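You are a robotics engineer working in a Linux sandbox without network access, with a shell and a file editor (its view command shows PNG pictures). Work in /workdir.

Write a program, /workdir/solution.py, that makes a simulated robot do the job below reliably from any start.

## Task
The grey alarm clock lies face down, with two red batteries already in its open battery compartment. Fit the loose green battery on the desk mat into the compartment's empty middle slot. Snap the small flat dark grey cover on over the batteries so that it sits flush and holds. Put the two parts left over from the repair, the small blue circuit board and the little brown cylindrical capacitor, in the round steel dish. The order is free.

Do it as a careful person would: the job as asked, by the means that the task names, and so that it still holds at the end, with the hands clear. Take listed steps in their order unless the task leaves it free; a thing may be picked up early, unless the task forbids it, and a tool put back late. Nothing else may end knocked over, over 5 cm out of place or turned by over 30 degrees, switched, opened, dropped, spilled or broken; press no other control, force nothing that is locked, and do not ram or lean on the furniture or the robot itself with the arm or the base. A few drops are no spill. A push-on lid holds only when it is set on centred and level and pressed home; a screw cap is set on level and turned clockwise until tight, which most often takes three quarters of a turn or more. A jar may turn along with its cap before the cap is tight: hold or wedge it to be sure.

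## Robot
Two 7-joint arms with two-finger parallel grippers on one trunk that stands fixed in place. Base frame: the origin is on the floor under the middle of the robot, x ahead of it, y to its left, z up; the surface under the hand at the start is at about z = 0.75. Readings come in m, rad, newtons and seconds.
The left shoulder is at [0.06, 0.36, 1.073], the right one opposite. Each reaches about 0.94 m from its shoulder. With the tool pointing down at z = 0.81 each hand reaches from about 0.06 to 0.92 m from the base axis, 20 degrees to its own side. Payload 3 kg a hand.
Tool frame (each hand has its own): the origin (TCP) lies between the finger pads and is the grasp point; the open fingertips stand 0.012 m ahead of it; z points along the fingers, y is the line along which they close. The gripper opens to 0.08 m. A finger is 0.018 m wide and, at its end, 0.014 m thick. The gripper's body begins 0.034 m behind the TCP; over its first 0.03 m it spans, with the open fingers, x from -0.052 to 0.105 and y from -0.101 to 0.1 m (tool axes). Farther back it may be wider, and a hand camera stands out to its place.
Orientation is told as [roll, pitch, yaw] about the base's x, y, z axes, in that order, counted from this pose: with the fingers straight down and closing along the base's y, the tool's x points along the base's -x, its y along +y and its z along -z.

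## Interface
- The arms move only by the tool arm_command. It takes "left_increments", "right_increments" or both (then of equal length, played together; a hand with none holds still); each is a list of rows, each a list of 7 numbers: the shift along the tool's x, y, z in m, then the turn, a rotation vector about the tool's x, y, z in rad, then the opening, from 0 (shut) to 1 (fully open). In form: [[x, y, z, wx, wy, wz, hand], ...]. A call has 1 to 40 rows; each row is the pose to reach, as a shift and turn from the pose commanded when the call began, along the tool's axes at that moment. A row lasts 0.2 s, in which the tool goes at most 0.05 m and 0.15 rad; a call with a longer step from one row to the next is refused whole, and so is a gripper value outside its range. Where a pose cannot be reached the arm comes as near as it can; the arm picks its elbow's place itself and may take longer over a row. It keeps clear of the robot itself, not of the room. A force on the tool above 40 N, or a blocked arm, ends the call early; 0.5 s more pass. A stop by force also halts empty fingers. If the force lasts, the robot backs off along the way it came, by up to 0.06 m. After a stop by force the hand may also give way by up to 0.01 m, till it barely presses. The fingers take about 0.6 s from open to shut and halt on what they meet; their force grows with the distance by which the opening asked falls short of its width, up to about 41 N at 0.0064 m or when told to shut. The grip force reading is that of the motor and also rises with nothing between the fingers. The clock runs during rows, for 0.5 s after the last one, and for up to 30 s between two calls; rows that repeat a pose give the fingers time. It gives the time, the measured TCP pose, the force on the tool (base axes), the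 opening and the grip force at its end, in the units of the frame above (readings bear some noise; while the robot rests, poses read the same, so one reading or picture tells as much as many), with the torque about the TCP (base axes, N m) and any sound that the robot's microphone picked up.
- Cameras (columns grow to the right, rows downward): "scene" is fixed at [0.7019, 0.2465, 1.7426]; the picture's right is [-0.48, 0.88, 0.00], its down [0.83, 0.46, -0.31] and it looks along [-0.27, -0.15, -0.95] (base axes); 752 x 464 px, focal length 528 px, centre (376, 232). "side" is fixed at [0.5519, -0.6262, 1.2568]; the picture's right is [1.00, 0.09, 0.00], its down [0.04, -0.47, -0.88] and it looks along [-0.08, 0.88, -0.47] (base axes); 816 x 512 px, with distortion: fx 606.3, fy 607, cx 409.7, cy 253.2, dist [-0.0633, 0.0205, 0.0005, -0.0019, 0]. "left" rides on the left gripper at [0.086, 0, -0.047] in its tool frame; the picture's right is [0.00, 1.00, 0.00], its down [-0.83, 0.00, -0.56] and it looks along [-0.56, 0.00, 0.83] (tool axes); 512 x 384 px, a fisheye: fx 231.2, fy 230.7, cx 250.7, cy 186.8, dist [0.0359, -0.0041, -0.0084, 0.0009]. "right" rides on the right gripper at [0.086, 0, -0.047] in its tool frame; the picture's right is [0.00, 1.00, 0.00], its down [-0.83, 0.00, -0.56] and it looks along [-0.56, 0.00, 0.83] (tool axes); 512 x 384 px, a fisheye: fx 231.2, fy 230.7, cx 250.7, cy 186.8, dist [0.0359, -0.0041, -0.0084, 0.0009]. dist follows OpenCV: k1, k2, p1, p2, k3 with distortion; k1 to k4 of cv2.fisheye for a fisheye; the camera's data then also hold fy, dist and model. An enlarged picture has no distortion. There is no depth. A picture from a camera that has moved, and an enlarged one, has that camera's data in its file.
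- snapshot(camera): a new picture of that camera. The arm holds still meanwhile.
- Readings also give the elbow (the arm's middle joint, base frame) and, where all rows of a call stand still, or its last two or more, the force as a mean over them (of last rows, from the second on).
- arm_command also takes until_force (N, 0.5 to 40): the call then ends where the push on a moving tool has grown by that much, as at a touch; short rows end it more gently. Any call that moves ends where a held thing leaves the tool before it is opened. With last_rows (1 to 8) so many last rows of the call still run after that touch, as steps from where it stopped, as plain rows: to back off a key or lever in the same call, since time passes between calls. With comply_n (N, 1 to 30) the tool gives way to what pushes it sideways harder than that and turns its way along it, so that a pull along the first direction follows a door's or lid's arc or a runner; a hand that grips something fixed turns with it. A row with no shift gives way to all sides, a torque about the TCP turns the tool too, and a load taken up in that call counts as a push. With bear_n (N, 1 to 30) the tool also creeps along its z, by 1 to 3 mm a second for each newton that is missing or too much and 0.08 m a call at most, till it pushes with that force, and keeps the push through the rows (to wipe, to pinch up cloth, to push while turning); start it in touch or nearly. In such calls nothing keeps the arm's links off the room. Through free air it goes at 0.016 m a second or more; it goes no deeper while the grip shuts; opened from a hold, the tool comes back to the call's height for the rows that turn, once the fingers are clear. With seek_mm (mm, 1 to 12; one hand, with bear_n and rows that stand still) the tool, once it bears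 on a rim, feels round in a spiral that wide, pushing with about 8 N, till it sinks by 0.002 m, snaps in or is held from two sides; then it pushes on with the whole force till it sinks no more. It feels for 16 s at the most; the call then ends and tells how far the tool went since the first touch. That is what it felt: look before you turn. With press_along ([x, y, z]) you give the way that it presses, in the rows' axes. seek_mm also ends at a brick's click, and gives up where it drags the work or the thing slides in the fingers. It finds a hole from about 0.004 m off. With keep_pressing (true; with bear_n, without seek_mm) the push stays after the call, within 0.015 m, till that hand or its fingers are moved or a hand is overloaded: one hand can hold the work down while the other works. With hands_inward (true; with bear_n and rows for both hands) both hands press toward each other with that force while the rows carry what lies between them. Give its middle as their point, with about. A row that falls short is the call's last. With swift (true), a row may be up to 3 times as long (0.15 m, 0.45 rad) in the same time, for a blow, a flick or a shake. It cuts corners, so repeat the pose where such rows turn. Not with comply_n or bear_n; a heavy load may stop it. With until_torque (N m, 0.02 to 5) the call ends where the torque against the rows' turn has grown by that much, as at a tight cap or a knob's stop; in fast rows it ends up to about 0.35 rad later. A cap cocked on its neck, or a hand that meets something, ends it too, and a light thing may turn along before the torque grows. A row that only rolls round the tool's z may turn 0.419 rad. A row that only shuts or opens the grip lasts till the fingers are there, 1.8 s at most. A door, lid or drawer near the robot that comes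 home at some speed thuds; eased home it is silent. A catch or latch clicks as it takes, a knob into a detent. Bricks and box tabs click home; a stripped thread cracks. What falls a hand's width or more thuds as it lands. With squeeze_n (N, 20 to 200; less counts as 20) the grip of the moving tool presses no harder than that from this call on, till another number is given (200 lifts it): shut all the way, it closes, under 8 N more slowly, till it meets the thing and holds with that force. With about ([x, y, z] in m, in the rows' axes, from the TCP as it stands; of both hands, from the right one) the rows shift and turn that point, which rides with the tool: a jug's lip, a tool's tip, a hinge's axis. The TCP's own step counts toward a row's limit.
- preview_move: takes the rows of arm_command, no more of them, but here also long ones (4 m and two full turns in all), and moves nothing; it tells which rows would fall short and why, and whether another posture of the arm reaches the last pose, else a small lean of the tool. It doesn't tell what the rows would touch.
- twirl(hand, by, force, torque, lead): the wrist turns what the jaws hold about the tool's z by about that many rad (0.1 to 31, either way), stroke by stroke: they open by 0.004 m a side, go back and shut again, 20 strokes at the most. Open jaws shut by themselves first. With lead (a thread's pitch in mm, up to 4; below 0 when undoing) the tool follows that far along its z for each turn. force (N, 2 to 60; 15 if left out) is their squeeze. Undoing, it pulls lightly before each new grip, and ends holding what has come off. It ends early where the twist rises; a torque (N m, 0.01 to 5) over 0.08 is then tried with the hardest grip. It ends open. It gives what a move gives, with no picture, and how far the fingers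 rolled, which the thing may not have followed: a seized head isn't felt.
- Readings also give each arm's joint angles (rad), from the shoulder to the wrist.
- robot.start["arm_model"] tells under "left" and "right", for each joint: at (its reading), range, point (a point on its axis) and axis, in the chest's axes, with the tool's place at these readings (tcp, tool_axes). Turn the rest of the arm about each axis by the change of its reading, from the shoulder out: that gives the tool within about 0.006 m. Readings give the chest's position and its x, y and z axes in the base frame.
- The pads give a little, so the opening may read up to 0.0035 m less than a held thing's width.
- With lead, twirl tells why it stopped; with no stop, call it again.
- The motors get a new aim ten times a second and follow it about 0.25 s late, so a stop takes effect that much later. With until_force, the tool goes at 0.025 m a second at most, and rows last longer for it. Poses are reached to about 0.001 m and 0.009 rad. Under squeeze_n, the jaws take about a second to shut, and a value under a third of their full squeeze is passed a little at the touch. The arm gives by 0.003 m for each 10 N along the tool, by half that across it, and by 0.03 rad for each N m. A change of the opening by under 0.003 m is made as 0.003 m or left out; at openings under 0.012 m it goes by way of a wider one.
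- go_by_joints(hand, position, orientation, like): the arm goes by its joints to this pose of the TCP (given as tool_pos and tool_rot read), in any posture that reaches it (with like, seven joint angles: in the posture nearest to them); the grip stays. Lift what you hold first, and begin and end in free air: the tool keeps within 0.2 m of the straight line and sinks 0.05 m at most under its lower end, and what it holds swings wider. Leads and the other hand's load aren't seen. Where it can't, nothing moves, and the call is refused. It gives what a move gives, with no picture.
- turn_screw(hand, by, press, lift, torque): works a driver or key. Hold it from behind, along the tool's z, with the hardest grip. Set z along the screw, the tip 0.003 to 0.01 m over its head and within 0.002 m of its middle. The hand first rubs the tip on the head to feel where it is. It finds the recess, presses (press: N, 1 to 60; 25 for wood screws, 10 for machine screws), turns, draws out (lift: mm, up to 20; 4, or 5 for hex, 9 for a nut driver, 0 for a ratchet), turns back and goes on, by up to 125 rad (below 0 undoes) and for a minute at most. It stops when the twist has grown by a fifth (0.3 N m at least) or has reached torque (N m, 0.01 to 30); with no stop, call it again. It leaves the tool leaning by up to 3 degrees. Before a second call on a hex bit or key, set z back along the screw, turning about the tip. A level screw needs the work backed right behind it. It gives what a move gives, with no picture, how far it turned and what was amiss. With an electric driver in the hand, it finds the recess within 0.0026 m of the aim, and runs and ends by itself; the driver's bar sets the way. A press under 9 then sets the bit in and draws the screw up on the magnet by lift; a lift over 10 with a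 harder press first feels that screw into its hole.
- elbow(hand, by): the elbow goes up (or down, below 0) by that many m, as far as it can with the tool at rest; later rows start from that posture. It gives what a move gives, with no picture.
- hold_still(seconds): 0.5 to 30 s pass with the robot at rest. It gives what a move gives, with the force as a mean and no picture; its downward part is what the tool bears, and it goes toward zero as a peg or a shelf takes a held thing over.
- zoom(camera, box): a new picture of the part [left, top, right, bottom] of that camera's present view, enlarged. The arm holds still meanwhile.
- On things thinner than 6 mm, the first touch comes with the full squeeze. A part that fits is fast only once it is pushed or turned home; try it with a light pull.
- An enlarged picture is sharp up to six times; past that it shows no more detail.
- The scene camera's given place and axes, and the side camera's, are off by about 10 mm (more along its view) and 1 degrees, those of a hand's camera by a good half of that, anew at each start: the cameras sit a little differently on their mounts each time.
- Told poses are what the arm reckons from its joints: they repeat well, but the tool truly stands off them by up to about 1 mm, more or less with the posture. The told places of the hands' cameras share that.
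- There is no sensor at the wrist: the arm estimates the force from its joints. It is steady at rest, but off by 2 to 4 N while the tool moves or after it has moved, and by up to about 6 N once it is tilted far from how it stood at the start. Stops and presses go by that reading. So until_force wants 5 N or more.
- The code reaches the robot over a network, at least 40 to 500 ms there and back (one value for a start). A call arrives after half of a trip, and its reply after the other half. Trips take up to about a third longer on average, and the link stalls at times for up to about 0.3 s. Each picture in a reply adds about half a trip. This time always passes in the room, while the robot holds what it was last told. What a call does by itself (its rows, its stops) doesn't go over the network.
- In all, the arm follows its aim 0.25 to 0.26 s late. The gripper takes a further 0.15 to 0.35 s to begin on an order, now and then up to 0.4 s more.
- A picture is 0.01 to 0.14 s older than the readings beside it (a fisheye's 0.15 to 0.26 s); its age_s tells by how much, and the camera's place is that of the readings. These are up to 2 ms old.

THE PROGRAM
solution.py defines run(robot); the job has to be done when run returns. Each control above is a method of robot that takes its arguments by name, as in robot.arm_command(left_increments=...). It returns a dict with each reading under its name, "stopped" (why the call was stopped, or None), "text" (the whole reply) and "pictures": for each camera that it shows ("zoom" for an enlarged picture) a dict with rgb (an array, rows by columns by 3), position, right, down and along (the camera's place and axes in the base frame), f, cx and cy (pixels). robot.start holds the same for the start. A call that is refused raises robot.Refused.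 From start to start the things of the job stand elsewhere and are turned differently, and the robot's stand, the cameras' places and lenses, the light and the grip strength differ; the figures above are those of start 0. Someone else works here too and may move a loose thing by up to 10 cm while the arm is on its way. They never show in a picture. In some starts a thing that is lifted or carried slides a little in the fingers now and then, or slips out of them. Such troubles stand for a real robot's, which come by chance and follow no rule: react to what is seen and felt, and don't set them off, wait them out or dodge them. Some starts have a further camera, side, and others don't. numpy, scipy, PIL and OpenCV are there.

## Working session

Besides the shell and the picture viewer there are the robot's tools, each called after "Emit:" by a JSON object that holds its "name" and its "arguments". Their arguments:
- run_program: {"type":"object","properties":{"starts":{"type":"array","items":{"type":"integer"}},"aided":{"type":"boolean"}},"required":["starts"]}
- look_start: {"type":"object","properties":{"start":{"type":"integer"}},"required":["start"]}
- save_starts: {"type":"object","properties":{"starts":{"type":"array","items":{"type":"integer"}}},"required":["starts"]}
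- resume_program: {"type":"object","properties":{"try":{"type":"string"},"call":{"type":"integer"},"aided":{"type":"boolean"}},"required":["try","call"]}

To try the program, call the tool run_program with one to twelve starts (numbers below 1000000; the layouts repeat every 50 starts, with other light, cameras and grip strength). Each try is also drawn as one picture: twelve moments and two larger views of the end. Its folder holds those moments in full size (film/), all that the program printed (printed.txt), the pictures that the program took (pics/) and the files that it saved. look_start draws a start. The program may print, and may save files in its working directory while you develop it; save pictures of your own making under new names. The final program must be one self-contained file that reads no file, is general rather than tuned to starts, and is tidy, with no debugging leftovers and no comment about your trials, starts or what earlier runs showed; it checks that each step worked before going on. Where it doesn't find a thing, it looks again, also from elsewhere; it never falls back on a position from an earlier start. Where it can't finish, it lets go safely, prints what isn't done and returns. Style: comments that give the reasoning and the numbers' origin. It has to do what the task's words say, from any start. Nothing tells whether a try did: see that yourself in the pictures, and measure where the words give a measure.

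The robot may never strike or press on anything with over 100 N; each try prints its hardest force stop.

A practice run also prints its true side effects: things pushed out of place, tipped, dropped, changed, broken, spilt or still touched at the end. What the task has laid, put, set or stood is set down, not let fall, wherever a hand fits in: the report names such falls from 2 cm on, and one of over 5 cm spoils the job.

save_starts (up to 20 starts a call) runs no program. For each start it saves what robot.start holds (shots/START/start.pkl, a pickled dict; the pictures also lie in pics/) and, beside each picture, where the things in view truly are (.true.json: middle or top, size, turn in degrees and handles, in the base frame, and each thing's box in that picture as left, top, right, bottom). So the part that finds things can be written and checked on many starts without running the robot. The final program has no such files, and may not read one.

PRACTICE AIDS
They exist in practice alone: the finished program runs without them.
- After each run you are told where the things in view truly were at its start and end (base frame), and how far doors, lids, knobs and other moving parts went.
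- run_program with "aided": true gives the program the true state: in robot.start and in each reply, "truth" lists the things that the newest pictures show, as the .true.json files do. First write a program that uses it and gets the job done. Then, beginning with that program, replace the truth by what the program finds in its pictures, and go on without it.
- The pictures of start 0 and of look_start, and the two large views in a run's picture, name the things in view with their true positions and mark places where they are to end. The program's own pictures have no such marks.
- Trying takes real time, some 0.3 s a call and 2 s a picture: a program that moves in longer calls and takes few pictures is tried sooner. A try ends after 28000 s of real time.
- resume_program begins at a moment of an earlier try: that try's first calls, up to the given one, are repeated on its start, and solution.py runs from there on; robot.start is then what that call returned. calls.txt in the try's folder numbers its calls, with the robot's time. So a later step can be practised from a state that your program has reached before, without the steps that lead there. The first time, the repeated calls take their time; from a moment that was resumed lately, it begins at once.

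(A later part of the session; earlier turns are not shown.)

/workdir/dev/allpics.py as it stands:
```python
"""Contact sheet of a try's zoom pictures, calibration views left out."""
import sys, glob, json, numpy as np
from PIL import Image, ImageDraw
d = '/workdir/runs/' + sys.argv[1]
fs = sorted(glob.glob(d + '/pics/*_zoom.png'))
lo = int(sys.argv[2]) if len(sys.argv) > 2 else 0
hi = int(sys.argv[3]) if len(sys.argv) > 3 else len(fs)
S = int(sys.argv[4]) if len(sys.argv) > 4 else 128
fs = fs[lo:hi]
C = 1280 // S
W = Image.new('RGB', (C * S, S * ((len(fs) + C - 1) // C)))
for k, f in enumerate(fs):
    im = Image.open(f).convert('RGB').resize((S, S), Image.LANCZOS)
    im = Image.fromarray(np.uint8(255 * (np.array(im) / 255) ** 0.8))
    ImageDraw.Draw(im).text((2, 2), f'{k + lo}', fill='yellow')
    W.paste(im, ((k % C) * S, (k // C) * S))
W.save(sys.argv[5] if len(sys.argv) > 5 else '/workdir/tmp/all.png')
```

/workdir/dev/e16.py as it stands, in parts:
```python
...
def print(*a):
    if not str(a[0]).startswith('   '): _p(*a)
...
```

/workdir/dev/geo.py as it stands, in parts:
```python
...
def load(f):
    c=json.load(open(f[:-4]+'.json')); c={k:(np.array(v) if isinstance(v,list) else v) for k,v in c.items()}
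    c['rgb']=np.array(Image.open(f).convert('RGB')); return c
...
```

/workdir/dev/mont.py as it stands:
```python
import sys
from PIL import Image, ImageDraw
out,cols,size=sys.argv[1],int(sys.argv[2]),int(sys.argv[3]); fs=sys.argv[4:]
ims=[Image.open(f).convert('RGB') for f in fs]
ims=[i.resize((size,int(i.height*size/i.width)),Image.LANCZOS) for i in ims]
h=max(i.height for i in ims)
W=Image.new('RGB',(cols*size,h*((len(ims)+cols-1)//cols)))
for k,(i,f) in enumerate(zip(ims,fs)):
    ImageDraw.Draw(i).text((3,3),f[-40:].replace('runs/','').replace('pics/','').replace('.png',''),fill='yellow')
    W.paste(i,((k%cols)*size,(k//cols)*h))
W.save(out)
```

View /workdir/runs/058_start3152/film.png

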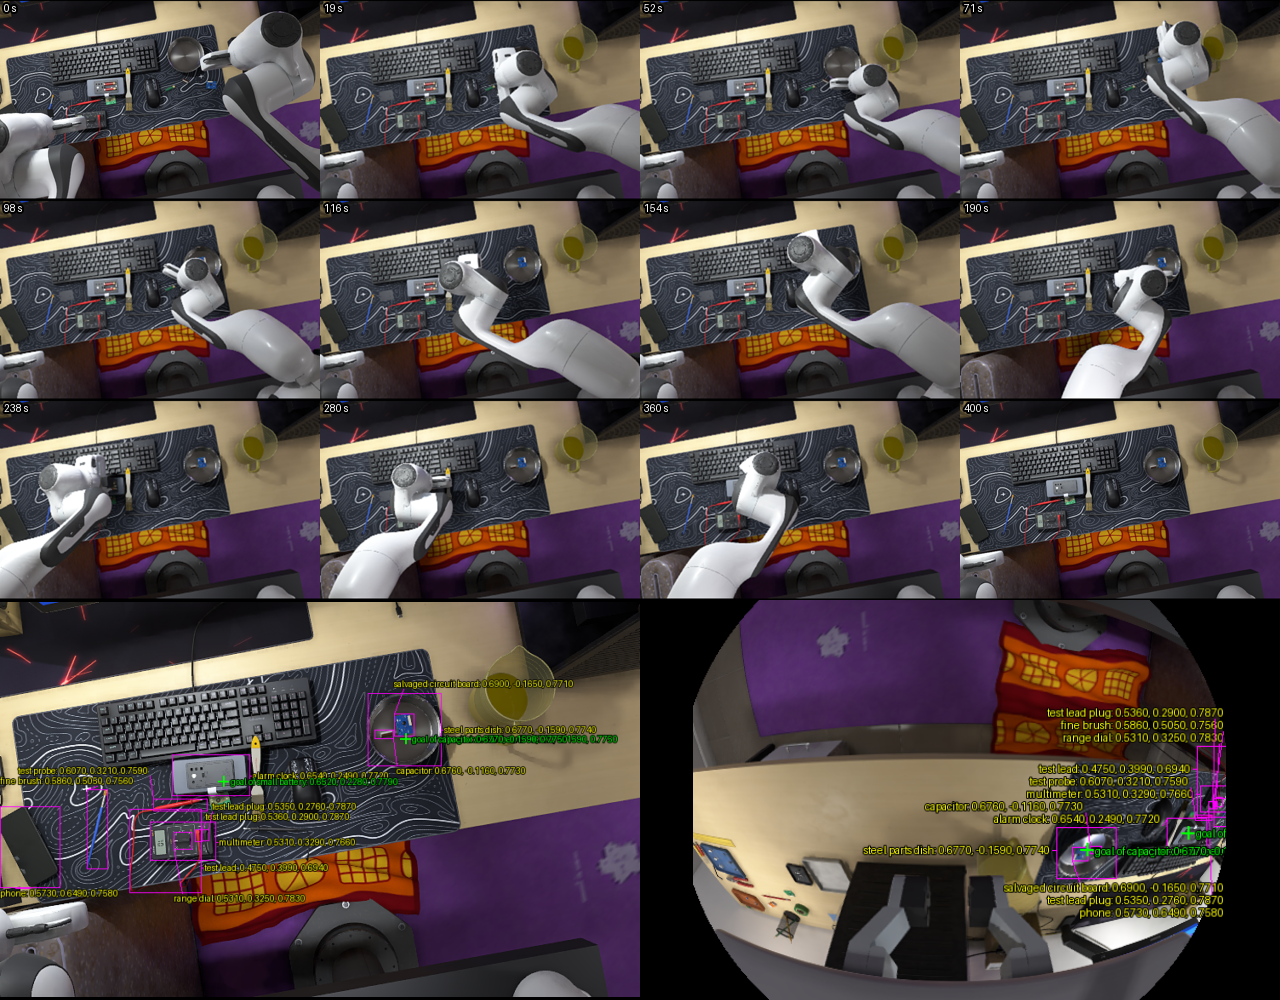

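```bash
cd /workdir; sed -n 975,992p solution.py; python3 dev/allpics.py 058_start3152 0 140 200; ls runs/058_start3152/pics | head -80 | tr '\n' ' '
```

```text
    """The yaw at which the gripper's long side and its camera point away from the jug beyond the mat's end."""
    return max(rad(-90), hand.easy_yaw(dish.pos) - TURN)


def slide_dish(hand, dish, part):
    """Slide the dish away from a part that has come to lie under its flaring wall, but by under 5 cm in all.

    The shut fingers push the far wall from inside, half way up and so above the other part. There the wall
    is 64 mm from the middle, and their edge meets it with the TCP at about 50 mm.
    """
    hand.desk.dish_origin = hand.desk.dish_origin or dish
    far = min(0.022, 0.042 - apart(dish.pos, hand.desk.dish_origin.pos))
    if far < 0.008:
        return
    away = at_height(dish.pos - part.pos, 0.0) / apart(dish.pos, part.pos)
    middle = at_height(dish.pos, (DISH_FLOOR_Z + DISH_Z) / 2 + TIP)
    hand.rise(TRAVEL_Z)
    hand.move(at_height(middle + 0.035 * away, TRAVEL_Z), dish_yaw(hand, dish), opening=0.0, hold=3)
000_left.json 000_left.png 000_right.json 000_right.png 000_scene.json 000_scene.png 000_side.json 000_side.png 003_zoom.json 003_zoom.png 005_zoom.json 005_zoom.png 008_zoom.json 008_zoom.png 011_zoom.json 011_zoom.png 014_zoom.json 014_zoom.png 017_zoom.json 017_zoom.png 020_zoom.json 020_zoom.png 022_zoom.json 022_zoom.png 027_zoom.json 027_zoom.png 029_zoom.json 029_zoom.png 032_zoom.json 032_zoom.png 034_zoom.json 034_zoom.png 036_zoom.json 036_zoom.png 045_zoom.json 045_zoom.png 055_zoom.json 055_zoom.png 066_zoom.json 066_zoom.png 068_zoom.json 068_zoom.png 070_zoom.json 070_zoom.png 073_zoom.json 073_zoom.png 075_zoom.json 075_zoom.png 078_zoom.json 078_zoom.png 092_zoom.json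 092_zoom.png 094_zoom.json 094_zoom.png 096_zoom.json 096_zoom.png 099_zoom.json 099_zoom.png 105_zoom.json 105_zoom.png 116_zoom.json 116_zoom.png 125_zoom.json 125_zoom.png 127_zoom.json 127_zoom.png 129_zoom.json 129_zoom.png 131_zoom.json 131_zoom.png 135_zoom.json 135_zoom.png 137_zoom.json 137_zoom.png 139_zoom.json 139_zoom.png 142_zoom.json 142_zoom.png 145_zoom.json 145_zoom.png 
```

View /workdir/tmp/all.png

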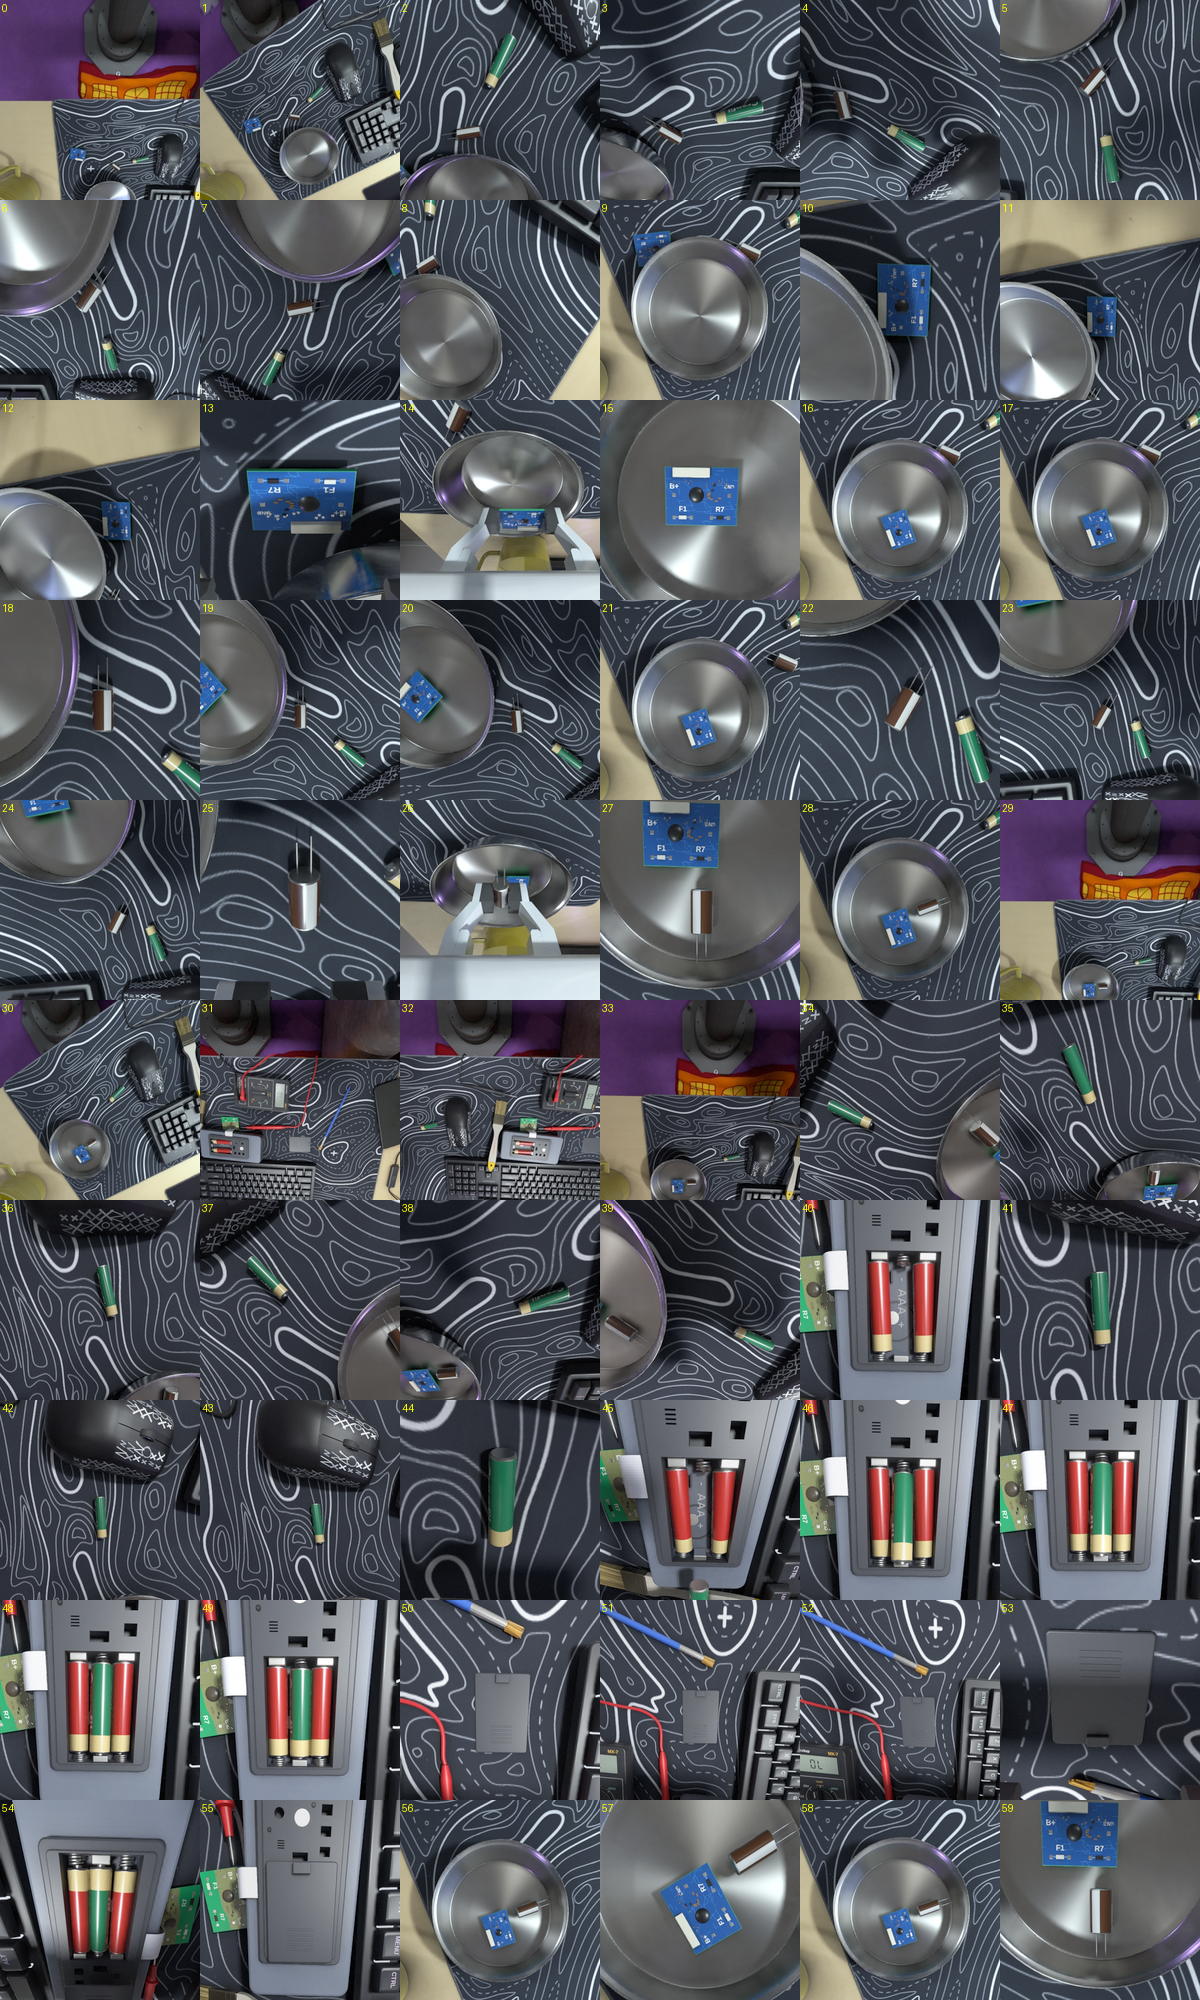

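```bash
cd /workdir; python3 - <<'E'
import json,glob
for f in sorted(glob.glob('runs/058_start3152/pics/*_zoom.json'))[:20]:
    d=json.load(open(f)); print(f[-13:], [round(x,3) for x in d['position']], {k:d[k] for k in d if k in('t','age_s')})
E
python3 dev/mont.py tmp/e2.png 2 640 runs/058_start3152/film/00_0s.png runs/058_start3152/film/01_19s.png runs/058_start3152/film/02_52s.png runs/058_start3152/film/11_400s.png
```

```text
003_zoom.json [0.498, -0.131, 1.133] {'age_s': 0.207}
005_zoom.json [0.639, -0.079, 1.134] {'age_s': 0.202}
008_zoom.json [0.64, -0.053, 0.902] {'age_s': 0.218}
011_zoom.json [0.539, -0.052, 0.903] {'age_s': 0.228}
014_zoom.json [0.6, -0.036, 0.903] {'age_s': 0.201}
017_zoom.json [0.617, 0.01, 1.015] {'age_s': 0.21}
020_zoom.json [0.618, -0.135, 0.902] {'age_s': 0.215}
022_zoom.json [0.621, -0.074, 0.903] {'age_s': 0.221}
027_zoom.json [0.731, -0.099, 1.002] {'age_s': 0.209}
029_zoom.json [0.679, -0.159, 1.004] {'age_s': 0.198}
032_zoom.json [0.595, -0.186, 0.979] {'age_s': 0.198}
034_zoom.json [0.59, -0.191, 0.978] {'age_s': 0.216}
036_zoom.json [0.541, -0.183, 0.978] {'age_s': 0.22}
045_zoom.json [0.5, -0.173, 0.865] {'age_s': 0.219}
055_zoom.json [0.685, -0.073, 0.866] {'age_s': 0.215}
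066_zoom.json [0.692, -0.159, 0.979] {'age_s': 0.217}
068_zoom.json [0.676, -0.159, 1.002] {'age_s': 0.214}
070_zoom.json [0.676, -0.158, 1.003] {'age_s': 0.205}
073_zoom.json [0.627, -0.087, 0.98] {'age_s': 0.208}
075_zoom.json [0.626, -0.086, 0.978] {'age_s': 0.202}
```

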